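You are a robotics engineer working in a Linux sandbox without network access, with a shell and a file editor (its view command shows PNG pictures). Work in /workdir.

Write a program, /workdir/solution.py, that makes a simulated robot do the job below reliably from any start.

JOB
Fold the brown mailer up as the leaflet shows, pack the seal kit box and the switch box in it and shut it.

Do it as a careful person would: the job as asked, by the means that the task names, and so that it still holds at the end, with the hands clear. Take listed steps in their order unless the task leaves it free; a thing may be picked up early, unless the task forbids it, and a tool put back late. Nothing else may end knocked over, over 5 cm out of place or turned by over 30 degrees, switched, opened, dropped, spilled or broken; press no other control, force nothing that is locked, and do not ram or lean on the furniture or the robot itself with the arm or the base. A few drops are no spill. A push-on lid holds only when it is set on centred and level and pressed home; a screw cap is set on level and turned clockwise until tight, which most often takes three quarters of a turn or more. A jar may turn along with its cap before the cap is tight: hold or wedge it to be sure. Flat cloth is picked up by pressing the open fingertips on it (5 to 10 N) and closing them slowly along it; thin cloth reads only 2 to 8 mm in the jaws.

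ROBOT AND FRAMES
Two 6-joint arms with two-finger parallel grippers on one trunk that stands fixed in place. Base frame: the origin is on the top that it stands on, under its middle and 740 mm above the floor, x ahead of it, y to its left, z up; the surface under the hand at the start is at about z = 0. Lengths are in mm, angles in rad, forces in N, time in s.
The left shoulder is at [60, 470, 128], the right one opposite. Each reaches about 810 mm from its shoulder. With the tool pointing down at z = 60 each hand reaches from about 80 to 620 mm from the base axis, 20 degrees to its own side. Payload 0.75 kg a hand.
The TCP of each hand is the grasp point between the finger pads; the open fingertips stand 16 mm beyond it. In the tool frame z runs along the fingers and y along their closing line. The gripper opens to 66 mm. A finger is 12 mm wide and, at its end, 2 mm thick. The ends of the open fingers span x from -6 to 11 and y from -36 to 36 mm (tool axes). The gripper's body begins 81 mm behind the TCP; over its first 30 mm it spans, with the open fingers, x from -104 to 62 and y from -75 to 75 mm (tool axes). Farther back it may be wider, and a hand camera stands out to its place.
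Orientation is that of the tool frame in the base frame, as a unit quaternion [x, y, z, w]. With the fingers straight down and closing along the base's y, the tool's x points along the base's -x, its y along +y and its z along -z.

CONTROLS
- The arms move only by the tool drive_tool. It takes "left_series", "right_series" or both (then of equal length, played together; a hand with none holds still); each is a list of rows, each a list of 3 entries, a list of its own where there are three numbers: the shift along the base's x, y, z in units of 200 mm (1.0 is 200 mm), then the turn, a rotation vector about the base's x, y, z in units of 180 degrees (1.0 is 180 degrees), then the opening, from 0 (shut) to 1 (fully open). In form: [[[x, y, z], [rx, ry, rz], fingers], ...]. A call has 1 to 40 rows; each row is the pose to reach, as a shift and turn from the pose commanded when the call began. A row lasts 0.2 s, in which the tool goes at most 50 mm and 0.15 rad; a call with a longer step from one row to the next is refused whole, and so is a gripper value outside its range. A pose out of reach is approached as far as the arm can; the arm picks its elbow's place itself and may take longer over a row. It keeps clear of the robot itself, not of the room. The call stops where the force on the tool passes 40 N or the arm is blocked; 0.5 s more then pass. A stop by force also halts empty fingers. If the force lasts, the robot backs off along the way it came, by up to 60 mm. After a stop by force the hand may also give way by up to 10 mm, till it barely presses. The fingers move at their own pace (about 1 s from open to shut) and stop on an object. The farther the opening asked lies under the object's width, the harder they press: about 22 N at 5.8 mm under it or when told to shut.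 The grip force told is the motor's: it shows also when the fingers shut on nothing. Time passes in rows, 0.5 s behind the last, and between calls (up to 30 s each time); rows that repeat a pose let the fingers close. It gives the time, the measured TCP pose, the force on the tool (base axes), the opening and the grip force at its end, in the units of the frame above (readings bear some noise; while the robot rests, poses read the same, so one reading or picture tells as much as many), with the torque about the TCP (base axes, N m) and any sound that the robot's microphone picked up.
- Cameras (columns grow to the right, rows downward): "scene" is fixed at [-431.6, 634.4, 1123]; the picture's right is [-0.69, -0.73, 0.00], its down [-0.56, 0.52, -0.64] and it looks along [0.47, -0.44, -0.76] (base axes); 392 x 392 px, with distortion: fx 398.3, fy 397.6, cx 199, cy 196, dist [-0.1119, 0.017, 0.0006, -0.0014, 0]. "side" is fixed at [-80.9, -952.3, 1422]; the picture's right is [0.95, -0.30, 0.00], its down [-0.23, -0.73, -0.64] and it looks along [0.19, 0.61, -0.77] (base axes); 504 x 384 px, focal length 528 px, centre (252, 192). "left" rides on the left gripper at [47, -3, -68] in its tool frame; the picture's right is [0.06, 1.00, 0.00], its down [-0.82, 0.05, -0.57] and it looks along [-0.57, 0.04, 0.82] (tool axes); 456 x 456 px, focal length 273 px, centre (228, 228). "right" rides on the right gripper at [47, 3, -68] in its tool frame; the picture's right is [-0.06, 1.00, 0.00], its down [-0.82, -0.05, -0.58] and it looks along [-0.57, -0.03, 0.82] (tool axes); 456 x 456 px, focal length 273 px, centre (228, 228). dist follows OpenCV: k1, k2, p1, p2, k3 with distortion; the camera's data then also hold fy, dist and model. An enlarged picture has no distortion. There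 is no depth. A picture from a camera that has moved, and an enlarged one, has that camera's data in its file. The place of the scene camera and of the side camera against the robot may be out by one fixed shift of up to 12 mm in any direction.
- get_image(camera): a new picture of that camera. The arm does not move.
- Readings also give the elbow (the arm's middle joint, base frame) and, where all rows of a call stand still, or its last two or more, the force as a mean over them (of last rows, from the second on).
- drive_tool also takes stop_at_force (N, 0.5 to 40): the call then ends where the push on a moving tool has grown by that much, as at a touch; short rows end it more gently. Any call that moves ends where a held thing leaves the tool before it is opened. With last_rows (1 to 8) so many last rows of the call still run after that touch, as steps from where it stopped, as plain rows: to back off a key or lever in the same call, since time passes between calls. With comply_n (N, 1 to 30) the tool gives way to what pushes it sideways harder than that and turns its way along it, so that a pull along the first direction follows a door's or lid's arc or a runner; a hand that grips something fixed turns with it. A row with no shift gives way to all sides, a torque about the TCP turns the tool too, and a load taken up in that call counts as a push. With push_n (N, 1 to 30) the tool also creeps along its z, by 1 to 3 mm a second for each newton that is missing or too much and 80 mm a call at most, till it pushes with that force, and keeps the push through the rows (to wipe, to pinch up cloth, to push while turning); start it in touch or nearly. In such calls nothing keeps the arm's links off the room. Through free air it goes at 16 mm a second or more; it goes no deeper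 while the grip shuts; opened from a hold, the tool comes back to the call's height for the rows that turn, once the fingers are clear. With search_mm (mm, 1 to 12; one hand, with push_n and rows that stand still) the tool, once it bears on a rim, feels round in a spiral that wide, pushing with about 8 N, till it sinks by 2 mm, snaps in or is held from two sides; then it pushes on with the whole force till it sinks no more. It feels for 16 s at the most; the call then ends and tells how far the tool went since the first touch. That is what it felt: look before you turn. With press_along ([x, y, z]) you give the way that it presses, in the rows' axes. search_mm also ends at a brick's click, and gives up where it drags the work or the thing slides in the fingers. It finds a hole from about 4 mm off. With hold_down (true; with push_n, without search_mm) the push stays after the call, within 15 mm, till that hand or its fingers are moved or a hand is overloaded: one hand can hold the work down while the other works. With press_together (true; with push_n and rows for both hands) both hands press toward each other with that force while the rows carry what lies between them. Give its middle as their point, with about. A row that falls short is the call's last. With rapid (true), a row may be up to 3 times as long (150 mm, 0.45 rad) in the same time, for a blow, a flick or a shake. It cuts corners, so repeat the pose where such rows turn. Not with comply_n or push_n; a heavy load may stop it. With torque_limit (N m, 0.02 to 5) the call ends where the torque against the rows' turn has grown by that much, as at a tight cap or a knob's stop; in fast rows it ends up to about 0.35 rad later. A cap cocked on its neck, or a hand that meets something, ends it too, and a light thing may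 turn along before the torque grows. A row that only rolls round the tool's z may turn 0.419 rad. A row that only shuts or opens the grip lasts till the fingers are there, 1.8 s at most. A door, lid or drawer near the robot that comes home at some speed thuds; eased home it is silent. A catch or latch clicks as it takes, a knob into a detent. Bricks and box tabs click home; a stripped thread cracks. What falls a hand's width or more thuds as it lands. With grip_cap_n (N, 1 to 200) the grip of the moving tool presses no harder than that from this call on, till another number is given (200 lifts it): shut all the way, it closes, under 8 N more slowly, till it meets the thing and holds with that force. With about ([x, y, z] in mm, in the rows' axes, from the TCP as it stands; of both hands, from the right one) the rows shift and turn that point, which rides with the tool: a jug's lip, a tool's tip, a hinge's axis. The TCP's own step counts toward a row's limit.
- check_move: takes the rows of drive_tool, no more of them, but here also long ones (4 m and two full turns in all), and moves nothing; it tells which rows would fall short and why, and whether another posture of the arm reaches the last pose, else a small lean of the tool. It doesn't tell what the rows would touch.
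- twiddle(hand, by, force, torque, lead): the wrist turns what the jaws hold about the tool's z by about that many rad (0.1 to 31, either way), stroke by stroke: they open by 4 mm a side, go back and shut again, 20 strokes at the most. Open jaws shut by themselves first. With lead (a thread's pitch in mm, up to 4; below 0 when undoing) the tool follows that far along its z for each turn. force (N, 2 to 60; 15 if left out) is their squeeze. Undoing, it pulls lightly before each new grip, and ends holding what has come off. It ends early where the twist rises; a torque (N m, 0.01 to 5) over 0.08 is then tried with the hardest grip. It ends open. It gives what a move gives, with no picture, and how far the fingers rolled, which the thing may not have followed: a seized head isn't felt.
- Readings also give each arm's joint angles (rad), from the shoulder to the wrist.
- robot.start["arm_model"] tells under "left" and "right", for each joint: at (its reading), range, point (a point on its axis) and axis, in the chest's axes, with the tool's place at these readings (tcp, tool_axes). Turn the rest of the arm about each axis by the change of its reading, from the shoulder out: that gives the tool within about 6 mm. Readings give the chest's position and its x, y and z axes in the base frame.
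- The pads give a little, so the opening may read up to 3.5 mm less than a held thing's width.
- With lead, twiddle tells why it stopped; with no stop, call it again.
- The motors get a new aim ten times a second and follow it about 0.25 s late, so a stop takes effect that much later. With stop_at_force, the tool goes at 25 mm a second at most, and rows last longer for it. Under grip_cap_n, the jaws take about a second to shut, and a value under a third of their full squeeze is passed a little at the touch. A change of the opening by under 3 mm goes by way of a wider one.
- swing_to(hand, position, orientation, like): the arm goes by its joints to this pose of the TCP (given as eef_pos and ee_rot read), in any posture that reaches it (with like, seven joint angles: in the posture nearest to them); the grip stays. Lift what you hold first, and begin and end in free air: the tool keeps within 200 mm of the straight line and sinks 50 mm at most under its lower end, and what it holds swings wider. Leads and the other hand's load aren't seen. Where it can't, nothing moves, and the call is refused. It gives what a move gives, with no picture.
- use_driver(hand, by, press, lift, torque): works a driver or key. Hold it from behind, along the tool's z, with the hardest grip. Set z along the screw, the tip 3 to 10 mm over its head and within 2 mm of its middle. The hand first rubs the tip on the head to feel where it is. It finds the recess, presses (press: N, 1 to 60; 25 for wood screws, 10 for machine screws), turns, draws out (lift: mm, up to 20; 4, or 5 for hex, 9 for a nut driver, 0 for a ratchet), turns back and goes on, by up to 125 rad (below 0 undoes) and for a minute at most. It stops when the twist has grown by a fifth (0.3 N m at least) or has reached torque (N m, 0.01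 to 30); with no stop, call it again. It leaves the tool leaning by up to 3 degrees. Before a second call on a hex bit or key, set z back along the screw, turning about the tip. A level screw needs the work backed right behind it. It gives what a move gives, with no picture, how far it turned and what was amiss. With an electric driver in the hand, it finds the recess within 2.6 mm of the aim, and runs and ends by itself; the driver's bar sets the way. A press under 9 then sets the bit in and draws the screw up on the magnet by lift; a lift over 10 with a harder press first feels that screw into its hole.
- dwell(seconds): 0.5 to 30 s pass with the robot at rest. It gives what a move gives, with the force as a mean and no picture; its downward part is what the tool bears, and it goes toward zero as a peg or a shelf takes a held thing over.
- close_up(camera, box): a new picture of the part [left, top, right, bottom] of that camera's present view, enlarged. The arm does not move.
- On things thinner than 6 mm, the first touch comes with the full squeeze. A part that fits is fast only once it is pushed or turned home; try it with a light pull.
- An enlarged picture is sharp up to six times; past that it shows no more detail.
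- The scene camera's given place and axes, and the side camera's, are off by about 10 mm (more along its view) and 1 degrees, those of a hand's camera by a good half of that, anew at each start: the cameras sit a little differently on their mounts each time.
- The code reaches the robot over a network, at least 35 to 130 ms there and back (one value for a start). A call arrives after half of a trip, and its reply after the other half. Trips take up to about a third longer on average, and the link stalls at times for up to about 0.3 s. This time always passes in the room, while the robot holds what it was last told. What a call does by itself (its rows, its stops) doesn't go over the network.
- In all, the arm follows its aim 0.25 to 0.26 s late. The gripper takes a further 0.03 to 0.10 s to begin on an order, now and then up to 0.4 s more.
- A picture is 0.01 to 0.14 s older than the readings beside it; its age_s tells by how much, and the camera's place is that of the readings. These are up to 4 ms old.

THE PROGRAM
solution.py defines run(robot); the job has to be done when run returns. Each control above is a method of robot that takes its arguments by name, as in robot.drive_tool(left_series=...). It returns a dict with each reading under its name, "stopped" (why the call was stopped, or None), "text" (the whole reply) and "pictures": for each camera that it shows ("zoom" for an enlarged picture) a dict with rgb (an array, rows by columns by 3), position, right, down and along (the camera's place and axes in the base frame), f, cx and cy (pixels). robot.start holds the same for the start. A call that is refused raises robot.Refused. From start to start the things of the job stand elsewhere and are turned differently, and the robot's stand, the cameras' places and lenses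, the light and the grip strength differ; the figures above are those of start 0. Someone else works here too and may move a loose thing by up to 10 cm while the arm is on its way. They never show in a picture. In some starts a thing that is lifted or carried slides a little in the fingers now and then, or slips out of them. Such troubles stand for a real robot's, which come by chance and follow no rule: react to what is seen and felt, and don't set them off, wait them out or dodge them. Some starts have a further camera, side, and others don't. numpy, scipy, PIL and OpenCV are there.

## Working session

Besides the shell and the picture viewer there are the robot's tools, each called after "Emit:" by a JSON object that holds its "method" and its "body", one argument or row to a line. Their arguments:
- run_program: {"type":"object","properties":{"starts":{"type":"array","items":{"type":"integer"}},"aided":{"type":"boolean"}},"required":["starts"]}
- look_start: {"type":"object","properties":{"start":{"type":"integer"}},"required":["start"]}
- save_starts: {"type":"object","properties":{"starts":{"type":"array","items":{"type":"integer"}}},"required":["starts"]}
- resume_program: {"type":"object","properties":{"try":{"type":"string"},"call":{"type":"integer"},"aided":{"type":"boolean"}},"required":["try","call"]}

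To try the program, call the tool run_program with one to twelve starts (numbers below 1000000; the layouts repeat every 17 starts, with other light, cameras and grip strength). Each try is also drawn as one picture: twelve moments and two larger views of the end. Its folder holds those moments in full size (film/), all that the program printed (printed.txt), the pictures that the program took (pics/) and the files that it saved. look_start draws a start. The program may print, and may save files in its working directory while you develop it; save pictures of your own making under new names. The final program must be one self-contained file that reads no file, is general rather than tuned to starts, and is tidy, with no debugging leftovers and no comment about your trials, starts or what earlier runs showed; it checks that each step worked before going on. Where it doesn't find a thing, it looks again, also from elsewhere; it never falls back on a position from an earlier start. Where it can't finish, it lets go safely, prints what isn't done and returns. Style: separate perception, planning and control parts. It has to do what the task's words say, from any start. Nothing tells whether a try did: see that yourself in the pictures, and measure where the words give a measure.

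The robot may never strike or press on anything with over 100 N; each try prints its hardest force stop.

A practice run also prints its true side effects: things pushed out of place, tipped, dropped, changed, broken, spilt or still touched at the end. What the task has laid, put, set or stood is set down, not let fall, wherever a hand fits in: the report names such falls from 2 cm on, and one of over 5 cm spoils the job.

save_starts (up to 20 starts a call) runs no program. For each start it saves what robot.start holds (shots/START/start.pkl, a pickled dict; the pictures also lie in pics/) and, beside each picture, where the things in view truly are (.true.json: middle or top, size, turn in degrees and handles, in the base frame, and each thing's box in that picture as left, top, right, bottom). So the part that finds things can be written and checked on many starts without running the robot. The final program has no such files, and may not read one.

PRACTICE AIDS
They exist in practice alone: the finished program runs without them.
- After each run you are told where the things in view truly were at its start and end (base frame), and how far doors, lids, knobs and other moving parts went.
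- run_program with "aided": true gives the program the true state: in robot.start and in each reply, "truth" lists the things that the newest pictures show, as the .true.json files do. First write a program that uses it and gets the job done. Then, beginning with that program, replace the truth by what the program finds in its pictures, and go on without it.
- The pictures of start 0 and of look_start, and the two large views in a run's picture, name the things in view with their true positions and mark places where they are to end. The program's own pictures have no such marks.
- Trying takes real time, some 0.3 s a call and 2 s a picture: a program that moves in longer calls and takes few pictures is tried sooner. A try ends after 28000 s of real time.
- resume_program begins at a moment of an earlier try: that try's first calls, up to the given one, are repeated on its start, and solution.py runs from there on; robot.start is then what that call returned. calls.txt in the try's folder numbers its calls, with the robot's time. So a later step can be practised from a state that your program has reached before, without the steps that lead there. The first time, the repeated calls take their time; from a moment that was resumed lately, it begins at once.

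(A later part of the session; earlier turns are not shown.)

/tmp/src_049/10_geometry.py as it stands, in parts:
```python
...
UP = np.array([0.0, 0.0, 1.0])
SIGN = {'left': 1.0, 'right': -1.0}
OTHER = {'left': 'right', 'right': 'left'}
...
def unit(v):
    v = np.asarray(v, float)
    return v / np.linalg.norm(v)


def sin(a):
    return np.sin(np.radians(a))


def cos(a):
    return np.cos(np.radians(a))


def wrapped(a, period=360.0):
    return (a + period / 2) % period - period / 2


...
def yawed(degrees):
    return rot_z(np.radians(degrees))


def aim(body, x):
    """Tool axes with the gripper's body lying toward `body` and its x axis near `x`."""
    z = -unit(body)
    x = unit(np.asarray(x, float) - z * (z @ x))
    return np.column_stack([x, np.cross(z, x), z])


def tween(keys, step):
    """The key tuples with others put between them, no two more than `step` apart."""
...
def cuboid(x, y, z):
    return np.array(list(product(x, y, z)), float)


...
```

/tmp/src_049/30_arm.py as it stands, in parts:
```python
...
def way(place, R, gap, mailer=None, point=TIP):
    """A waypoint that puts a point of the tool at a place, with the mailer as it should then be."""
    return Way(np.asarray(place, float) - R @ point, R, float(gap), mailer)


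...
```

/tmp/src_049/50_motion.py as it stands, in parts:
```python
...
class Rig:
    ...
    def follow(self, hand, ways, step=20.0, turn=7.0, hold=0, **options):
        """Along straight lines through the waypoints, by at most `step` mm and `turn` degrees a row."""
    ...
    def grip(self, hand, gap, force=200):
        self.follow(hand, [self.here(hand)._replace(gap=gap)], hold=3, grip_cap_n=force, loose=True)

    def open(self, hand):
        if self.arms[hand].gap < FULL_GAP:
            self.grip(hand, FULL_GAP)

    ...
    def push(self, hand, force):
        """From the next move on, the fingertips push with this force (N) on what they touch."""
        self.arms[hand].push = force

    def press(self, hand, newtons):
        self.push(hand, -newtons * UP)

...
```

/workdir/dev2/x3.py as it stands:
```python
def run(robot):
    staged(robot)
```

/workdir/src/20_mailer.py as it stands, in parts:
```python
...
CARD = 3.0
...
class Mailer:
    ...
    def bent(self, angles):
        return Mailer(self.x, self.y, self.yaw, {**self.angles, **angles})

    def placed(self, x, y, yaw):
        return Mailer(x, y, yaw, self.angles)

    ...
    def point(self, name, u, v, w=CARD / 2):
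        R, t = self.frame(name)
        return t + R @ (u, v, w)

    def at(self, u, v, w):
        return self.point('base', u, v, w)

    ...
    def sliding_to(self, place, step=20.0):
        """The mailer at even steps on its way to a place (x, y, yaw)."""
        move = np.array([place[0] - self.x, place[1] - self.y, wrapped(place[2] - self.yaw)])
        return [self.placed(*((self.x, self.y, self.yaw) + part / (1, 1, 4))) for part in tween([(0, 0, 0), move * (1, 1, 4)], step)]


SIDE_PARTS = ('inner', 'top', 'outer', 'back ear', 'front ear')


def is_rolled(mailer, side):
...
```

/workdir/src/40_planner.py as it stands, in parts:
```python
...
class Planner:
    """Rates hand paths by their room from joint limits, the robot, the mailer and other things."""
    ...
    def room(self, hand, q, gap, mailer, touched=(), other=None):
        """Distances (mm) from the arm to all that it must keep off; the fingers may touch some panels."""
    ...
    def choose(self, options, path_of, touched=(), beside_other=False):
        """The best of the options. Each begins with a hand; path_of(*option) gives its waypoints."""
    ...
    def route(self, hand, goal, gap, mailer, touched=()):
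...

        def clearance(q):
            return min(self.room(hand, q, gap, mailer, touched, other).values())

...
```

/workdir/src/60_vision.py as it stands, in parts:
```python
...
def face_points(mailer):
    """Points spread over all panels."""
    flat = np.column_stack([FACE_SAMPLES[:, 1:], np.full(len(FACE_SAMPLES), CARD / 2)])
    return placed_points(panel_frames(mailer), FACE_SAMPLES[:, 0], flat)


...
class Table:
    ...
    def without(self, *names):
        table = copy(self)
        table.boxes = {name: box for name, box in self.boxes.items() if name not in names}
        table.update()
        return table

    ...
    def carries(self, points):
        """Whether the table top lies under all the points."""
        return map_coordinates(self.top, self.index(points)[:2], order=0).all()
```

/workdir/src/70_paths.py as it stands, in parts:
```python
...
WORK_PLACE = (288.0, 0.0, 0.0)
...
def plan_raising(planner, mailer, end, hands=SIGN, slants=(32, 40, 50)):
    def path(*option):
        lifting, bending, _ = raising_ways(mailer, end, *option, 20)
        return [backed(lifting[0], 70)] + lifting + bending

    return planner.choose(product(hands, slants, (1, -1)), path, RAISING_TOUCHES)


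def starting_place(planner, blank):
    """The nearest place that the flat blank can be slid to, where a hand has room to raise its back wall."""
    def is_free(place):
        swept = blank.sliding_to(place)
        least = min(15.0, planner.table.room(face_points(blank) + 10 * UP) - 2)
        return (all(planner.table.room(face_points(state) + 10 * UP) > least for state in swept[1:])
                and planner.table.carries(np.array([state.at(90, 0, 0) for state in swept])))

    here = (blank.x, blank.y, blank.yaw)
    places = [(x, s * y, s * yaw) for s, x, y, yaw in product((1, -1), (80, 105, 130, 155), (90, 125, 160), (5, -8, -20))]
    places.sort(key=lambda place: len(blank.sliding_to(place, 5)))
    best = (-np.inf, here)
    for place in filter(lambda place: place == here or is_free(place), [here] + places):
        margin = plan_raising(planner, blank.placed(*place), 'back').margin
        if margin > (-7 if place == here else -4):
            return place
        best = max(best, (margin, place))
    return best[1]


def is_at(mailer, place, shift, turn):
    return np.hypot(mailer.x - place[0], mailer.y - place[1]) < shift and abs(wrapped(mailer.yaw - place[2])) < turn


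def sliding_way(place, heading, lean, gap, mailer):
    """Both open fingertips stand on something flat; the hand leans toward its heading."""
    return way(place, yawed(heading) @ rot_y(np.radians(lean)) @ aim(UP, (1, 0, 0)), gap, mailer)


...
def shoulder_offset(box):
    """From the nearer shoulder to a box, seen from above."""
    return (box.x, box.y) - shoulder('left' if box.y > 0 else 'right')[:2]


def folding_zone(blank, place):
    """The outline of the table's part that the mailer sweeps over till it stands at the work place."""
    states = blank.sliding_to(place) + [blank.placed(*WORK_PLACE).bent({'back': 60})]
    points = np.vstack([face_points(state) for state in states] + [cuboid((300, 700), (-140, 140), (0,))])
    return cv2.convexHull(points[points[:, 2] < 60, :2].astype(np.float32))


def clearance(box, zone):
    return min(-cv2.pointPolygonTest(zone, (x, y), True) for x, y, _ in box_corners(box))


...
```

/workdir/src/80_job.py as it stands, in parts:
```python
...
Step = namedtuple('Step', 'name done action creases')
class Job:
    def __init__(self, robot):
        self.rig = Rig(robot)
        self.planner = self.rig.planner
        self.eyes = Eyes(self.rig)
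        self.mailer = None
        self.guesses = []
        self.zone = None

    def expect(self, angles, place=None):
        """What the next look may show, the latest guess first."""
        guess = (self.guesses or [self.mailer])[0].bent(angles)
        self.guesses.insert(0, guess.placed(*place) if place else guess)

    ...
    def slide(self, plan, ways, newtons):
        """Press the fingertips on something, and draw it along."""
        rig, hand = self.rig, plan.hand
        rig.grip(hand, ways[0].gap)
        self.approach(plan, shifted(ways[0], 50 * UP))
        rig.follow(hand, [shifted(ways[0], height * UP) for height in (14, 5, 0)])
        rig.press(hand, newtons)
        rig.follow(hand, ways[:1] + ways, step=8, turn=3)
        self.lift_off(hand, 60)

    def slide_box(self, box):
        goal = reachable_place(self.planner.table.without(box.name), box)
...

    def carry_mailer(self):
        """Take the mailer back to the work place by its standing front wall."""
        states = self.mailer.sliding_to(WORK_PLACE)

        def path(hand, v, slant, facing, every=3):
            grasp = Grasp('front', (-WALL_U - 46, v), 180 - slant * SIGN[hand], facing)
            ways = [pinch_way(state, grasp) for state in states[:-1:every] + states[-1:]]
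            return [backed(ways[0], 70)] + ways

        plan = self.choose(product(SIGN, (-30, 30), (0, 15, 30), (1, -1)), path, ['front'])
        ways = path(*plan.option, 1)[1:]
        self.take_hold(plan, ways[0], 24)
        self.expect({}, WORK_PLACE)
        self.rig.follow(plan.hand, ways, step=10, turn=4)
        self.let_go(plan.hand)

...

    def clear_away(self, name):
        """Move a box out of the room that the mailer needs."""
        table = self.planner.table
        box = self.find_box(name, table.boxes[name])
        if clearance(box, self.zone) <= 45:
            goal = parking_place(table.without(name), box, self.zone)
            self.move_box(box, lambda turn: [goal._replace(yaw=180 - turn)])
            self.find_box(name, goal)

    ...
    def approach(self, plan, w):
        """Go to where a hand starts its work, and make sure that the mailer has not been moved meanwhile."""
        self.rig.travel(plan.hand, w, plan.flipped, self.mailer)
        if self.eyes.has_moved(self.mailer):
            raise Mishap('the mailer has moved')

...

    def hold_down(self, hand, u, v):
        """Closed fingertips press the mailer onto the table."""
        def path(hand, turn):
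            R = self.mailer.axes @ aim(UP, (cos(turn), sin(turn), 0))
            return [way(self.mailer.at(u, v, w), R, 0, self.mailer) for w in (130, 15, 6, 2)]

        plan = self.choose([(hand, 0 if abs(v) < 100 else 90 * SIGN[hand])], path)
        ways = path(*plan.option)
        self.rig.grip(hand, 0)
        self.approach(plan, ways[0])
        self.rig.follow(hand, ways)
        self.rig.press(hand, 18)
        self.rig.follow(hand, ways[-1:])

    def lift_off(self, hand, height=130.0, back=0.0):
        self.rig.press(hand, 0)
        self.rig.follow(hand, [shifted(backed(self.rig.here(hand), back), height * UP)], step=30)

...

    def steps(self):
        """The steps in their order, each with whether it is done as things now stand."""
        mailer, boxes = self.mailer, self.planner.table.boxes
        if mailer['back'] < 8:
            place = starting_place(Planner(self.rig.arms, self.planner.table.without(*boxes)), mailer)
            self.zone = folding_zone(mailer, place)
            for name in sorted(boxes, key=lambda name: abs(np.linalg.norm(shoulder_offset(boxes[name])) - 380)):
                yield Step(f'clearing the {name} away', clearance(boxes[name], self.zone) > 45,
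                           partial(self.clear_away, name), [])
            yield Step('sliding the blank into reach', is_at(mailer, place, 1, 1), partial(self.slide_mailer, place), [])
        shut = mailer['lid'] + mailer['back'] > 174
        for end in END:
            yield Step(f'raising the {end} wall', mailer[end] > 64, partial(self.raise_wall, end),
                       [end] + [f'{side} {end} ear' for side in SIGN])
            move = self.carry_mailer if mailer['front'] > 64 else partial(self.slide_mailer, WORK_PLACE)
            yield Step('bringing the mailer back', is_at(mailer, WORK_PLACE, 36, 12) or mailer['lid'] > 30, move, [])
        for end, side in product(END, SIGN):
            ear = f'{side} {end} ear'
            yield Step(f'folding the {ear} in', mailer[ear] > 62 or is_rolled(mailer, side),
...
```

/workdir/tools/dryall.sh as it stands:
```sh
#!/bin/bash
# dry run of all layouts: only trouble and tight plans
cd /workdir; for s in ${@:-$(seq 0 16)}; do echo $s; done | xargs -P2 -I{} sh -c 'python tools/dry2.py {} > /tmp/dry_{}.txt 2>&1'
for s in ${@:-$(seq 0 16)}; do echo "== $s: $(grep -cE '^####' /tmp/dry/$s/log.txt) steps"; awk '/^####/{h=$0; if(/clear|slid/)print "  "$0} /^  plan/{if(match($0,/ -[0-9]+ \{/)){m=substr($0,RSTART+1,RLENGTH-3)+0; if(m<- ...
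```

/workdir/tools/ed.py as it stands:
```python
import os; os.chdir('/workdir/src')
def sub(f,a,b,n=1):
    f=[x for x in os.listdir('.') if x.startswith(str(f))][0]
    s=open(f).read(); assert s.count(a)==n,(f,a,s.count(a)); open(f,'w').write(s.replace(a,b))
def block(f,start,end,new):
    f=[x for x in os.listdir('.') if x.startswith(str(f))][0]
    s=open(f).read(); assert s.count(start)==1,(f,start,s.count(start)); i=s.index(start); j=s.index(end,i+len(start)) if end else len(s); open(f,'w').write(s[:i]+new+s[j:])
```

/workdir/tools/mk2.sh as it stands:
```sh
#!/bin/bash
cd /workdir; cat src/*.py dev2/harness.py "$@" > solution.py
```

```bash
cd /workdir && python - <<'E'
exec(open('/workdir/tools/ed.py').read())
sub(20,'''

SIDE_PARTS = (''','''
    def swivelling(self, pivot, turn, step=8.0):
        """The mailer at even steps as it turns by an angle about its point (u, v)."""
        centre = self.at(*pivot, 0)
        return [self.placed(*(centre - yawed(self.yaw + part) @ (*pivot, 0))[:2], wrapped(self.yaw + part))
                for (part,) in tween([[0], [turn]], step)]


SIDE_PARTS = (''')
block(70,"def starting_place(","def is_at(",'''def least_room(table, states):
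    return min(table.room(face_points(state) + 10 * UP) for state in states)


def turning_pivot(table, blank):
    """The point of a blank that lies the wrong way round, about which it turns with the most room."""
    return max(product((40, 10, 90), (0, -40, 40)),
               key=lambda pivot: min(least_room(table, blank.swivelling(pivot, -blank.yaw)[2:]), 30))


def starting_place(planner, blank):
    """The nearest place that the flat blank can be slid to, where a hand has room to raise its back wall."""
    def is_free(place):
        swept = blank.sliding_to(place)
        return (least_room(planner.table, swept[1:]) > min(15.0, least_room(planner.table, [blank]) - 2)
                and planner.table.carries(np.array([state.at(90, 0, 0) for state in swept])))

    here = (blank.x, blank.y, blank.yaw)
    places = [(x, y, blank.yaw) for x in range(60, 201, 20) for y in range(-175, 176, 25)]
    places.sort(key=lambda place: np.hypot(place[0] - blank.x, place[1] - blank.y))
    best = (-np.inf, here)
    for place in filter(lambda place: place == here or is_free(place), [here] + places):
        margin = plan_raising(planner, blank.placed(*place), 'back').margin
        if margin > (-7.5 if place == here else -2):
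            return place
        best = max(best, (margin + 4 * (place == here), place))
    return best[1]


''')
block(70,"def folding_zone(","def clearance(",'''def folding_zone(course):
    """The outline of the table's part that the blank sweeps over on its course, and on to the work place."""
    states = course + [course[0].placed(*WORK_PLACE).bent({'back': 60})]
    points = np.vstack([face_points(state) for state in states] + [cuboid((300, 700), (-140, 140), (0,))])
    return cv2.convexHull(points[points[:, 2] < 60, :2].astype(np.float32))


''')
sub(80,'''        rig.press(hand, newtons)
        rig.follow(hand, ways[:1] + ways, step=8, turn=3)
''','''        rig.press(hand, newtons)
        rig.follow(hand, ways[:1])
        rig.push(hand, newtons * (0.3 * unit(ways[-1].P - ways[-2].P) - UP))
        rig.follow(hand, ways[1:], step=8, turn=3)
''')
sub(80,'''    def carry_mailer(self):''','''    def turn_blank(self, pivot):
        """One hand pins the blank to the table, and the other draws it round that point."""
        blank, table = self.mailer, self.planner.table
        hand = 'right' if blank.yaw > 0 else 'left'
        states = blank.swivelling(pivot, -np.clip(blank.yaw, -76, 76))

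        def path(hand, spot, turn, every=3):
            return [sliding_way(state.at(*spot, CARD), state.yaw + turn, 0, 0, state)
                    for state in states[:-1:every] + states[-1:]]

        spots = [(u, s * v) for u, v in ((205, 55), (275, 45), (30, 205), (-30, 205), (-95, 120)) for s in (1, -1)]
        spots = [spot for spot in spots if table.carries(np.array([state.at(*spot, 0) for state in states]))]
        self.hold_down(OTHER[hand], *pivot, 8)
        plan = self.choose(product([hand], spots, range(0, 360, 90)), path, (), True)
        self.expect({}, (states[-1].x, states[-1].y, states[-1].yaw))
        self.slide(plan, path(*plan.option, 1), 16)
        self.lift_off(OTHER[hand])

    def carry_mailer(self):''')
block(80,"    def hold_down(","    def lift_off(",'''    def hold_down(self, hand, u, v, newtons=18):
        """Closed fingertips press the mailer onto the table."""
        def path(hand, turn):
            R = aim(UP, (cos(turn), sin(turn), 0))
            return [way(self.mailer.at(u, v, w), R, 0, self.mailer) for w in (130, 15, 6, 2)]

        plan = self.choose([(hand, 90 * SIGN[hand] + self.mailer.yaw if abs(v) > 100 else -90 * SIGN[hand])], path)
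        ways = path(*plan.option)
        self.rig.grip(hand, 0)
        self.approach(plan, ways[0])
        self.rig.follow(hand, ways)
        self.rig.press(hand, newtons)
        self.rig.follow(hand, ways[-1:])

''')
block(80,"    def steps(self):","        shut = mailer['lid']",'''    def placing_steps(self):
        """The steps that bring the flat blank, and the boxes round it, to where the folding can begin."""
        blank, boxes = self.mailer, self.planner.table.boxes
        table = self.planner.table.without(*boxes)
        if abs(wrapped(blank.yaw)) > 42:
            pivot = turning_pivot(table, blank)
            course = blank.swivelling(pivot, -blank.yaw)
            moving = Step('turning the blank round', False, partial(self.turn_blank, pivot), [])
        else:
            place = starting_place(Planner(self.rig.arms, table), blank)
            course = blank.sliding_to(place)
            moving = Step('sliding the blank into reach', is_at(blank, place, 1, 1), partial(self.slide_mailer, place), [])
        zone = folding_zone(course)
        for name in sorted(boxes, key=lambda name: abs(np.linalg.norm(shoulder_offset(boxes[name])) - 380)):
            yield Step(f'clearing the {name} away', clearance(boxes[name], zone) > 45, partial(self.clear_away, name, zone), [])
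        yield moving

    def steps(self):
        """The steps in their order, each with whether it is done as things now stand."""
        mailer, boxes = self.mailer, self.planner.table.boxes
        if mailer['back'] < 8:
            yield from self.placing_steps()
''')
sub(80,"def clear_away(self, name):","def clear_away(self, name, zone):")
sub(80,"clearance(box, self.zone)","clearance(box, zone)")
sub(80,"box, self.zone)","box, zone)")
sub(80,"        self.zone = None\n","")
E
grep -n "hold_down" src/*.py; tools/mk2.sh dev2/x3.py && time N=10 tools/dryall.sh
```

```text
src/80_job.py:140:        self.hold_down(OTHER[hand], *pivot, 8)
src/80_job.py:329:        self.hold_down(OTHER[side], 0, -200 * SIGN[side])
src/80_job.py:338:    def hold_down(self, hand, u, v, newtons=18):
== 0: 19 steps
  #### clearing the switch box away at call 44
  #### clearing the seal kit box away at call 55
  clearing the seal kit bo  plan ('left', 0)  -100 {'reach': -100} 0.0s
  #### sliding the blank into reach at call 74
  DONE
== 1: 18 steps
  #### clearing the switch box away at call 42
  #### clearing the seal kit box away at call 53
  DONE
== 2: 19 steps
  #### clearing the seal kit box away at call 42
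  #### clearing the switch box away at call 53
  #### sliding the blank into reach at call 64
  DONE
== 3: 17 steps
  #### clearing the switch box away at call 45
  DONE
== 4: 18 steps
  #### clearing the switch box away at call 43
  #### clearing the seal kit box away at call 55
  DONE
== 5: 18 steps
  #### clearing the seal kit box away at call 42
  #### clearing the switch box away at call 53
  DONE
== 6: 17 steps
  #### clearing the switch box away at call 45
  DONE
== 7: 18 steps
  #### clearing the switch box away at call 48
  #### clearing the seal kit box away at call 59
  clearing the seal kit bo  plan ('left', 0)  -100 {'reach': -100} 0.0s
  DONE
== 8: 18 steps
  #### clearing the switch box away at call 47
  #### clearing the seal kit box away at call 59
  DONE
== 9: 17 steps
  #### clearing the switch box away at call 49
  DONE
== 10: 19 steps
  #### clearing the switch box away at call 42
  #### clearing the seal kit box away at call 53
  #### sliding the blank into reach at call 64
  DONE
== 11: 19 steps
  #### clearing the switch box away at call 47
  #### clearing the seal kit box away at call 58
  #### sliding the blank into reach at call 69
  DONE
== 12: 18 steps
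  #### clearing the switch box away at call 43
  #### sliding the blank into reach at call 54
  packing the seal kit box  plan ('right', 0)  -38 {'joints': -38} 0.0s
  DONE
== 13: 18 steps
  #### clearing the switch box away at call 43
  #### clearing the seal kit box away at call 54
  DONE
== 14: 19 steps
  #### clearing the seal kit box away at call 48
  packing the switch box a  plan ('left', 0)  -45 {'shoulder': -44} 0.0s
  DONE
== 15: 18 steps
  #### clearing the seal kit box away at call 42
  #### clearing the switch box away at call 53
  DONE
== 16: 18 steps
  #### clearing the switch box away at call 44
  #### clearing the seal kit box away at call 56
  DONE
real	3m11.821s
user	6m5.948s
sys	0m6.992s
```

```bash
cd /workdir && cp -r src /tmp/src_050; (nohup sh -c 'for i in $(seq 1 60); do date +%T; free -m | sed -n 2p; ps aux --sort=-rss | sed -n 2,3p | cut -c1-140; sleep 40; done' > /tmp/mem.txt 2>&1 &) ; df -h /workdir | tail -1; du -sh runs
```

```text
/dev/vda        252G  3.6G   78G   5% /
2.1G	runs
```

Emit:
{"method": "run_program", "body": {
  "starts": [34,39,40,43,44,45,46,47,48,49],
  "aided": true
}}

```text
start 34: the program ran to its end; ended at 1089 s after 693 calls; force stops 3, the hardest at 41 N; side effects: none; picture: runs/050_start34/film.png
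truly, at the start (base frame, mm): brown mailer middle [143.0, 189.0, 2.0], turned -117.0 degrees; seal kit box middle [547.0, -54.0, 10.0], turned -113.0 degrees; brown mailer inside top [146.0, 187.0, 3.0], turned -117.0 degrees; switch box middle [108.0, -165.0, 11.0], turned 169.0 degrees; brown mailer right lid wing middle [260.0, 1.0, 2.0], turned to 0.0 degrees (shut 90.0, open 0.0); brown mailer tuck flap middle [391.0, 60.0, 2.0], turned to -0.0 degrees (shut 90.0, open 0.0); brown mailer lid middle [311.0, 101.0, 2.0], turned to -0.0 degrees (shut 90.0, open 0.0); brown mailer right back ear middle [170.0, 37.0, 2.0], turned to 0.0 degrees (shut 90.0, open 0.0); brown mailer back wall middle [228.0, 145.0, 2.0], turned to -0.0 degrees (shut 90.0, open 0.0); brown mailer left lid wing middle [363.0, 201.0, 2.0], turned to 0.0 degrees (shut 90.0, open 0.0); brown mailer left back ear middle [283.0, 254.0, 2.0], turned to 0.0 degrees (shut 90.0, open 0.0); mailer leaflet middle [557.0, 275.0, 133.0], turned -80.0 degrees; brown mailer left wall top middle [221.0, 340.0, 2.0], turned to 0.0 degrees (shut 90.0, open 0.0); brown mailer left outer wall middle [204.0, 306.0, 2.0], turned to 0.0 degrees (shut 90.0, open 0.0); brown mailer left inner wall middle [238.0, 372.0, 2.0], turned to 0.0 degrees (shut 90.0, open 0.0); brown mailer right outer wall middle [82.0, 71.0, 2.0], turned to 0.0 degrees (shut 90.0, open 0.0)
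truly, at the end (base frame, mm): brown mailer middle [266.0, 27.0, 2.0], turned -84.0 degrees; seal kit box middle [497.0, -300.0, 10.0], turned 179.0 degrees; brown mailer inside top [270.0, 27.0, 3.0], turned -84.0 degrees; switch box middle [277.0, -325.0, 11.0], turned 172.0 degrees; brown mailer tuck flap middle [336.0, 34.0, 220.0], turned to 0.0 degrees (shut 90.0, open 0.0); brown mailer left lid wing middle [321.0, 146.0, 130.0], turned to 0.1 degrees (shut 90.0, open 0.0); brown mailer right lid wing middle [345.0, -78.0, 130.0], turned to 0.3 degrees (shut 90.0, open 0.0); brown mailer right inner wall middle [279.0, -90.0, 79.0], turned to 38.0 degrees (shut 90.0, open 0.0); brown mailer left wall top middle [256.0, 122.0, 70.0], turned to 84.8 degrees (shut 90.0, open 0.0); brown mailer lid middle [333.0, 34.0, 129.0], turned to 0.3 degrees (shut 90.0, open 0.0); brown mailer right wall top middle [281.0, -117.0, 54.0], turned to 55.3 degrees (shut 90.0, open 0.0); brown mailer right front ear middle [242.0, -73.0, 35.0], turned to 86.2 degrees (shut 90.0, open 0.0); brown mailer left outer wall middle [256.0, 125.0, 36.0], turned to 89.6 degrees (shut 90.0, open 0.0); brown mailer left inner wall middle [257.0, 118.0, 37.0], turned to 94.5 degrees (shut 90.0, open 0.0); brown mailer left front ear middle [221.0, 118.0, 35.0], turned to 89.5 degrees (shut 90.0, open 0.0); brown mailer left back ear middle [291.0, 125.0, 35.0], turned to 89.5 degrees (shut 90.0, open 0.0)
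truly, parts that move: brown mailer right lid wing turns from 90 (shut) to 0 (open) degrees: 0 at the start, 0 to 0.5 on the way, 0.3 at the end; brown mailer tuck flap turns from 90 (shut) to 0 (open) degrees: -0 at the start, -0 to -0 on the way, 0 at the end; brown mailer lid turns from 90 (shut) to 0 (open) degrees: -0 at the start, -1 to 0.3 on the way, 0.3 at the end; brown mailer right back ear turns from 90 (shut) to 0 (open) degrees: 0 at the start, -1.6 to 139.5 on the way, 84.1 at the end; brown mailer back wall turns from 90 (shut) to 0 (open) degrees: -0 at the start, -0 to 141.5 on the way, 87.4 at the end; brown mailer left lid wing turns from 90 (shut) to 0 (open) degrees: 0 at the start, 0 to 0.2 on the way, 0.1 at the end; brown mailer left back ear turns from 90 (shut) to 0 (open) degrees: 0 at the start, -11.6 to 129.7 on the way, 89.5 at the end; brown mailer left wall top turns from 90 (shut) to 0 (open) degrees: 0 at the start, -0.5 to 98.4 on the way, 84.8 at the end

start 39: the program ran to its end; ended at 468 s after 426 calls; force stops 0; side effects: none; picture: runs/050_start39/film.png
truly, at the start (base frame, mm): brown mailer middle [125.0, 182.0, 2.0], turned -101.0 degrees; seal kit box middle [406.0, -217.0, 10.0], turned -101.0 degrees; brown mailer inside top [129.0, 181.0, 3.0], turned -101.0 degrees; switch box middle [340.0, -40.0, 11.0], turned -179.0 degrees; brown mailer right lid wing middle [291.0, 35.0, 2.0], turned to 0.0 degrees (shut 90.0, open 0.0); brown mailer right back ear middle [195.0, 43.0, 2.0], turned to 0.0 degrees (shut 90.0, open 0.0); brown mailer lid middle [311.0, 146.0, 2.0], turned to -0.0 degrees (shut 90.0, open 0.0); brown mailer tuck flap middle [400.0, 129.0, 2.0], turned to -0.0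 degrees (shut 90.0, open 0.0); brown mailer left lid wing middle [333.0, 256.0, 2.0], turned to 0.0 degrees (shut 90.0, open 0.0); brown mailer back wall middle [219.0, 164.0, 2.0], turned to -0.0 degrees (shut 90.0, open 0.0); brown mailer left back ear middle [241.0, 284.0, 2.0], turned to 0.0 degrees (shut 90.0, open 0.0); mailer leaflet middle [555.0, 252.0, 133.0], turned -84.0 degrees; brown mailer right inner wall middle [86.0, -21.0, 2.0], turned to 0.0 degrees (shut 90.0, open 0.0); brown mailer left outer wall middle [150.0, 312.0, 2.0], turned to 0.0 degrees (shut 90.0, open 0.0); brown mailer right wall top middle [93.0, 15.0, 2.0], turned to 0.0 degrees (shut 90.0, open 0.0); brown mailer right outer wall middle [100.0, 51.0, 2.0], turned to 0.0 degrees (shut 90.0, open 0.0)
truly, at the end (base frame, mm): brown mailer middle [125.0, 182.0, 2.0], turned -101.0 degrees; seal kit box middle [406.0, -217.0, 10.0], turned -101.0 degrees; brown mailer inside top [129.0, 181.0, 3.0], turned -101.0 degrees; switch box middle [340.0, -40.0, 11.0], turned -179.0 degrees; brown mailer right back ear middle [195.0, 43.0, 2.0], turned to 0.0 degrees (shut 90.0, open 0.0); brown mailer right outer wall middle [100.0, 51.0, 2.0], turned to 0.0 degrees (shut 90.0, open 0.0); brown mailer back wall middle [219.0, 164.0, 2.0], turned to -0.0 degrees (shut 90.0, open 0.0); brown mailer right wall top middle [93.0, 15.0, 2.0], turned to 0.0 degrees (shut 90.0, open 0.0); brown mailer right lid wing middle [291.0, 35.0, 2.0], turned to 0.0 degrees (shut 90.0, open 0.0); brown mailer right inner wall middle [86.0, -21.0, 2.0], turned to 0.0 degrees (shut 90.0, open 0.0); brown mailer lid middle [311.0, 146.0, 2.0], turned to -0.0 degrees (shut 90.0, open 0.0); brown mailer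 right front ear middle [10.0, 79.0, 2.0], turned to -0.0 degrees (shut 90.0, open 0.0); brown mailer front wall middle [32.0, 199.0, 2.0], turned to 0.0 degrees (shut 90.0, open 0.0); brown mailer left back ear middle [241.0, 284.0, 2.0], turned to 0.0 degrees (shut 90.0, open 0.0); brown mailer left outer wall middle [150.0, 312.0, 2.0], turned to 0.0 degrees (shut 90.0, open 0.0); brown mailer tuck flap middle [400.0, 129.0, 2.0], turned to -0.0 degrees (shut 90.0, open 0.0)
truly, parts that move: brown mailer right lid wing turns from 90 (shut) to 0 (open) degrees: 0 at the start, 0 to 0 on the way, 0 at the end; brown mailer right back ear turns from 90 (shut) to 0 (open) degrees: 0 at the start, 0 to 0 on the way, 0 at the end; brown mailer lid turns from 90 (shut) to 0 (open) degrees: -0 at the start, -0 to -0 on the way, -0 at the end; brown mailer tuck flap turns from 90 (shut) to 0 (open) degrees: -0 at the start, -0 to -0 on the way, -0 at the end; brown mailer left lid wing turns from 90 (shut) to 0 (open) degrees: 0 at the start, 0 to 0 on the way, 0 at the end; brown mailer back wall turns from 90 (shut) to 0 (open) degrees: -0 at the start, -0 to -0 on the way, -0 at the end; brown mailer left back ear turns from 90 (shut) to 0 (open) degrees: 0 at the start, 0 to 0 on the way, 0 at the end; brown mailer right inner wall turns from 90 (shut) to 0 (open) degrees: 0 at the start, 0 to 0 on the way, 0 at the end

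start 40: the program ran to its end; ended at 368 s after 336 calls; force stops 0; side effects: none; picture: runs/050_start40/film.png
truly, at the start (base frame, mm): brown mailer middle [112.0, 167.0, 2.0], turned -105.0 degrees; seal kit box middle [366.0, -305.0, 10.0], turned 7.0 degrees; brown mailer inside top [116.0, 166.0, 3.0], turned -105.0 degrees; switch box middle [299.0, -63.0, 11.0], turned 157.0 degrees; brown mailer right lid wing middle [267.0, 10.0, 2.0], turned to 0.0 degrees (shut 90.0, open 0.0); brown mailer tuck flap middle [382.0, 96.0, 2.0], turned to -0.0 degrees (shut 90.0, open 0.0); brown mailer left lid wing middle [324.0, 227.0, 2.0], turned to 0.0 degrees (shut 90.0, open 0.0); brown mailer lid middle [295.0, 119.0, 2.0], turned to -0.0 degrees (shut 90.0, open 0.0); brown mailer back wall middle [204.0, 142.0, 2.0], turned to -0.0 degrees (shut 90.0, open 0.0); mailer leaflet middle [527.0, 259.0, 133.0], turned -93.0 degrees; brown mailer left back ear middle [234.0, 261.0, 2.0], turned to 0.0 degrees (shut 90.0, open 0.0); brown mailer right back ear middle [172.0, 24.0, 2.0], turned to 0.0 degrees (shut 90.0, open 0.0); brown mailer left outer wall middle [146.0, 295.0, 2.0], turned to 0.0 degrees (shut 90.0, open 0.0); brown mailer left wall top middle [155.0, 331.0, 2.0], turned to 0.0 degrees (shut 90.0, open 0.0); brown mailer right wall top middle [69.0, 3.0, 2.0], turned to 0.0 degrees (shut 90.0, open 0.0); brown mailer right outer wall middle [78.0, 39.0, 2.0], turned to 0.0 degrees (shut 90.0, open 0.0)
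truly, at the end (base frame, mm): brown mailer middle [108.0, 155.0, 2.0], turned -105.0 degrees; seal kit box middle [366.0, -305.0, 10.0], turned 7.0 degrees; brown mailer inside top [112.0, 154.0, 3.0], turned -105.0 degrees; switch box middle [317.0, -426.0, 11.0], turned 179.0 degrees; brown mailer left wall top middle [152.0, 319.0, 2.0], turned to -0.0 degrees (shut 90.0, open 0.0); brown mailer left inner wall middle [162.0, 354.0, 2.0], turned to -0.0 degrees (shut 90.0, open 0.0); brown mailer left outer wall middle [142.0, 283.0, 2.0], turned to 0.1 degrees (shut 90.0, open 0.0); brown mailer right back ear middle [166.0, 12.0, 2.0], turned to 0.0 degrees (shut 90.0, open 0.0); brown mailer left back ear middle [230.0, 246.0, 12.0], turned to 23.1 degrees (shut 90.0, open 0.0); brown mailer right wall top middle [63.0, -9.0, 2.0], turned to 0.0 degrees (shut 90.0, open 0.0); brown mailer right outer wall middle [73.0, 27.0, 2.0], turned to -0.0 degrees (shut 90.0, open 0.0); brown mailer right inner wall middle [53.0, -45.0, 2.0], turned to 0.0 degrees (shut 90.0, open 0.0); brown mailer left front ear middle [49.0, 298.0, 2.0], turned to 0.0 degrees (shut 90.0, open 0.0); brown mailer right lid wing middle [262.0, -4.0, 2.0], turned to 0.0 degrees (shut 90.0, open 0.0); brown mailer back wall middle [200.0, 130.0, 2.0], turned to 0.0 degrees (shut 90.0, open 0.0); brown mailer right front ear middle [-15.0, 61.0, 2.0], turned to -0.0 degrees (shut 90.0, open 0.0)
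truly, parts that move: brown mailer right lid wing turns from 90 (shut) to 0 (open) degrees: 0 at the start, 0 to 0 on the way, 0 at the end; brown mailer tuck flap turns from 90 (shut) to 0 (open) degrees: -0 at the start, -0 to -0 on the way, -0 at the end; brown mailer left lid wing turns from 90 (shut) to 0 (open) degrees: 0 at the start, 0 to 0.2 on the way, 0.2 at the end; brown mailer lid turns from 90 (shut) to 0 (open) degrees: -0 at the start, -0 to 0.1 on the way, 0 at the end; brown mailer back wall turns from 90 (shut) to 0 (open) degrees: -0 at the start, -0 to -0 on the way, 0 at the end; brown mailer left back ear turns from 90 (shut) to 0 (open) degrees: 0 at the start, 0 to 52.9 on the way, 23.1 at the end; brown mailer right back ear turns from 90 (shut) to 0 (open) degrees: 0 at the start, 0 to 0 on the way, 0 at the end; brown mailer left outer wall turns from 90 (shut) to 0 (open) degrees: 0 at the start, 0 to 0.1 on the way, 0.1 at the end

start 43: the program ran to its end; ended at 983 s after 656 calls; force stops 4, the hardest at 48 N; side effects: none; picture: runs/050_start43/film.png
truly, at the start (base frame, mm): brown mailer middle [132.0, 111.0, 2.0], turned -94.0 degrees; seal kit box middle [592.0, -302.0, 10.0], turned -86.0 degrees; brown mailer inside top [136.0, 111.0, 3.0], turned -94.0 degrees; switch box middle [360.0, -72.0, 11.0], turned 12.0 degrees; brown mailer lid middle [321.0, 98.0, 2.0], turned to -0.0 degrees (shut 90.0, open 0.0); brown mailer tuck flap middle [411.0, 92.0, 2.0], turned to -0.0 degrees (shut 90.0, open 0.0); brown mailer left lid wing middle [329.0, 210.0, 2.0], turned to 0.0 degrees (shut 90.0, open 0.0); brown mailer back wall middle [227.0, 104.0, 2.0], turned to -0.0 degrees (shut 90.0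, open 0.0); brown mailer right lid wing middle [314.0, -14.0, 2.0], turned to 0.0 degrees (shut 90.0, open 0.0); mailer leaflet middle [561.0, 190.0, 133.0], turned -89.0 degrees; brown mailer left back ear middle [234.0, 227.0, 2.0], turned to 0.0 degrees (shut 90.0, open 0.0); brown mailer right back ear middle [218.0, -18.0, 2.0], turned to 0.0 degrees (shut 90.0, open 0.0); brown mailer right inner wall middle [118.0, -95.0, 2.0], turned to 0.0 degrees (shut 90.0, open 0.0); brown mailer right wall top middle [120.0, -58.0, 2.0], turned to 0.0 degrees (shut 90.0, open 0.0); brown mailer left outer wall middle [141.0, 243.0, 2.0], turned to 0.0 degrees (shut 90.0, open 0.0); brown mailer right outer wall middle [123.0, -21.0, 2.0], turned to 0.0 degrees (shut 90.0, open 0.0)
truly, at the end (base frame, mm): brown mailer middle [287.0, 3.0, 2.0], turned -88.0 degrees; seal kit box middle [592.0, -302.0, 10.0], turned -86.0 degrees; brown mailer inside top [291.0, 3.0, 3.0], turned -88.0 degrees; switch box middle [305.0, -323.0, 11.0], turned -12.0 degrees; brown mailer tuck flap middle [416.0, 7.0, 209.0], turned to 0.1 degrees (shut 90.0, open 0.0); brown mailer left lid wing middle [384.0, 119.0, 124.0], turned to 1.2 degrees (shut 90.0, open 0.0); brown mailer right lid wing middle [392.0, -106.0, 124.0], turned to 0.8 degrees (shut 90.0, open 0.0); brown mailer left inner wall middle [283.0, 125.0, 69.0], turned to 72.3 degrees (shut 90.0, open 0.0); brown mailer right inner wall middle [294.0, -187.0, 59.0], turned to 0.9 degrees (shut 90.0, open 0.0); brown mailer lid middle [389.0, 6.0, 123.0], turned to 0.5 degrees (shut 90.0, open 0.0); brown mailer left wall top middle [282.0, 153.0, 49.0], turned to 36.9 degrees (shut 90.0, open 0.0); brown mailer right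 wall top middle [293.0, -156.0, 39.0], turned to 0.8 degrees (shut 90.0, open 0.0); brown mailer left back ear middle [330.0, 105.0, 41.0], turned to 77.3 degrees (shut 90.0, open 0.0); brown mailer left front ear middle [243.0, 99.0, 39.0], turned to 84.3 degrees (shut 90.0, open 0.0); brown mailer left outer wall middle [283.0, 127.0, 24.0], turned to 40.6 degrees (shut 90.0, open 0.0); brown mailer right back ear middle [337.0, -97.0, 41.0], turned to 77.3 degrees (shut 90.0, open 0.0)
truly, parts that move: brown mailer lid turns from 90 (shut) to 0 (open) degrees: -0 at the start, -0.7 to 0.6 on the way, 0.5 at the end; brown mailer tuck flap turns from 90 (shut) to 0 (open) degrees: -0 at the start, -0 to 0.1 on the way, 0.1 at the end; brown mailer left lid wing turns from 90 (shut) to 0 (open) degrees: 0 at the start, 0 to 1.3 on the way, 1.2 at the end; brown mailer back wall turns from 90 (shut) to 0 (open) degrees: -0 at the start, -0 to 140.7 on the way, 71.5 at the end; brown mailer right lid wing turns from 90 (shut) to 0 (open) degrees: 0 at the start, -0.3 to 0.8 on the way, 0.8 at the end; brown mailer left back ear turns from 90 (shut) to 0 (open) degrees: 0 at the start, -10.4 to 130.2 on the way, 77.3 at the end; brown mailer right back ear turns from 90 (shut) to 0 (open) degrees: 0 at the start, -2.1 to 130.2 on the way, 77.3 at the end; brown mailer right inner wall turns from 90 (shut) to 0 (open) degrees: 0 at the start, 0 to 8.4 on the way, 0.9 at the end

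start 44: the program ran to its end; ended at 1150 s after 749 calls; force stops 3, the hardest at 52 N; side effects: none; picture: runs/050_start44/film.png
truly, at the start (base frame, mm): brown mailer middle [98.0, 174.0, 2.0], turned -61.0 degrees; seal kit box middle [350.0, -30.0, 10.0], turned 21.0 degrees; brown mailer inside top [101.0, 176.0, 3.0], turned -61.0 degrees; switch box middle [352.0, -274.0, 11.0], turned -153.0 degrees; brown mailer tuck flap middle [343.0, 308.0, 2.0], turned to -0.0 degrees (shut 90.0, open 0.0); brown mailer lid middle [264.0, 265.0, 2.0], turned to -0.0 degrees (shut 90.0, open 0.0); brown mailer right lid wing middle [318.0, 167.0, 2.0], turned to 0.0 degrees (shut 90.0, open 0.0); brown mailer right inner wall middle [197.0, -7.0, 2.0], turned to 0.0 degrees (shut 90.0, open 0.0); mailer leaflet middle [554.0, 166.0, 133.0], turned -86.0 degrees; brown mailer back wall middle [182.0, 220.0, 2.0], turned to -0.0 degrees (shut 90.0, open 0.0); brown mailer right wall top middle [179.0, 25.0, 2.0], turned to 0.0 degrees (shut 90.0, open 0.0); brown mailer left lid wing middle [210.0, 364.0, 2.0], turned to 0.0 degrees (shut 90.0, open 0.0); brown mailer right back ear middle [239.0, 112.0, 2.0], turned to 0.0 degrees (shut 90.0, open 0.0); brown mailer right outer wall middle [161.0, 58.0, 2.0], turned to 0.0 degrees (shut 90.0, open 0.0); brown mailer left back ear middle [121.0, 327.0, 2.0], turned to 0.0 degrees (shut 90.0, open 0.0); brown mailer right front ear middle [74.0, 21.0, 2.0], turned to -0.0 degrees (shut 90.0, open 0.0)
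truly, at the end (base frame, mm): brown mailer middle [289.0, 3.0, 2.0], turned -89.0 degrees; seal kit box middle [496.0, -297.0, 10.0], turned 0.0 degrees; brown mailer inside top [293.0, 3.0, 3.0], turned -89.0 degrees; switch box middle [362.0, -338.0, 11.0], turned 180.0 degrees; brown mailer tuck flap middle [379.0, 3.0, 218.0], turned to 0.0 degrees (shut 90.0, open 0.0); brown mailer left lid wing middle [367.0, 116.0, 129.0], turned to 0.2 degrees (shut 90.0, open 0.0); brown mailer right lid wing middle [368.0, -109.0, 129.0], turned to 1.2 degrees (shut 90.0, open 0.0); brown mailer left inner wall middle [288.0, 119.0, 72.0], turned to 72.8 degrees (shut 90.0, open 0.0); brown mailer lid middle [368.0, 3.0, 128.0], turned to 0.5 degrees (shut 90.0, open 0.0); brown mailer left wall top middle [288.0, 149.0, 54.0], turned to 35.8 degrees (shut 90.0, open 0.0); brown mailer right inner wall middle [291.0, -192.0, 51.0], turned to 0.3 degrees (shut 90.0, open 0.0); brown mailer left front ear middle [243.0, 98.0, 41.0], turned to 88.5 degrees (shut 90.0, open 0.0); brown mailer right wall top middle [290.0, -159.0, 34.0], turned to 0.2 degrees (shut 90.0, open 0.0); brown mailer left back ear middle [327.0, 103.0, 38.0], turned to 78.9 degrees (shut 90.0, open 0.0); brown mailer left outer wall middle [288.0, 125.0, 26.0], turned to 45.9 degrees (shut 90.0, open 0.0); brown mailer right front ear middle [213.0, -120.0, 31.0], turned to -12.4 degrees (shut 90.0, open 0.0)
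truly, parts that move: brown mailer tuck flap turns from 90 (shut) to 0 (open) degrees: -0 at the start, -0 to -0 on the way, 0 at the end; brown mailer lid turns from 90 (shut) to 0 (open) degrees: -0 at the start, -1.4 to 1 on the way, 0.5 at the end; brown mailer right lid wing turns from 90 (shut) to 0 (open) degrees: 0 at the start, -0.3 to 1.2 on the way, 1.2 at the end; brown mailer right inner wall turns from 90 (shut) to 0 (open) degrees: 0 at the start, -0.5 to 8.2 on the way, 0.3 at the end; brown mailer back wall turns from 90 (shut) to 0 (open) degrees: -0 at the start, -0 to 141.5 on the way, 82 at the end; brown mailer right wall top turns from 90 (shut) to 0 (open) degrees: 0 at the start, -0.8 to 9 on the way, 0.2 at the end; brown mailer left lid wing turns from 90 (shut) to 0 (open) degrees: 0 at the start, 0 to 0.3 on the way, 0.2 at the end; brown mailer right back ear turns from 90 (shut) to 0 (open) degrees: 0 at the start, -12.5 to 130.2 on the way, 77.4 at the end

start 45: the program ran to its end; ended at 470 s after 427 calls; force stops 0; side effects: none; picture: runs/050_start45/film.png
truly, at the start (base frame, mm): brown mailer middle [149.0, 117.0, 2.0], turned -73.0 degrees; seal kit box middle [509.0, -143.0, 10.0], turned 15.0 degrees; brown mailer inside top [153.0, 118.0, 3.0], turned -73.0 degrees; switch box middle [363.0, -149.0, 11.0], turned 144.0 degrees; brown mailer lid middle [330.0, 173.0, 2.0], turned to -0.0 degrees (shut 90.0, open 0.0); brown mailer back wall middle [240.0, 146.0, 2.0], turned to -0.0 degrees (shut 90.0, open 0.0); brown mailer right inner wall middle [210.0, -80.0, 2.0], turned to 0.0 degrees (shut 90.0, open 0.0); brown mailer right lid wing middle [364.0, 66.0, 2.0], turned to 0.0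 degrees (shut 90.0, open 0.0); brown mailer tuck flap middle [416.0, 200.0, 2.0], turned to -0.0 degrees (shut 90.0, open 0.0); brown mailer right back ear middle [275.0, 28.0, 2.0], turned to 0.0 degrees (shut 90.0, open 0.0); brown mailer left lid wing middle [297.0, 281.0, 2.0], turned to 0.0 degrees (shut 90.0, open 0.0); brown mailer right wall top middle [200.0, -45.0, 2.0], turned to 0.0 degrees (shut 90.0, open 0.0); mailer leaflet middle [542.0, 269.0, 133.0], turned -80.0 degrees; brown mailer left back ear middle [202.0, 262.0, 2.0], turned to 0.0 degrees (shut 90.0, open 0.0); brown mailer right outer wall middle [188.0, -9.0, 2.0], turned to 0.0 degrees (shut 90.0, open 0.0); brown mailer left outer wall middle [110.0, 244.0, 2.0], turned to 0.0 degrees (shut 90.0, open 0.0)
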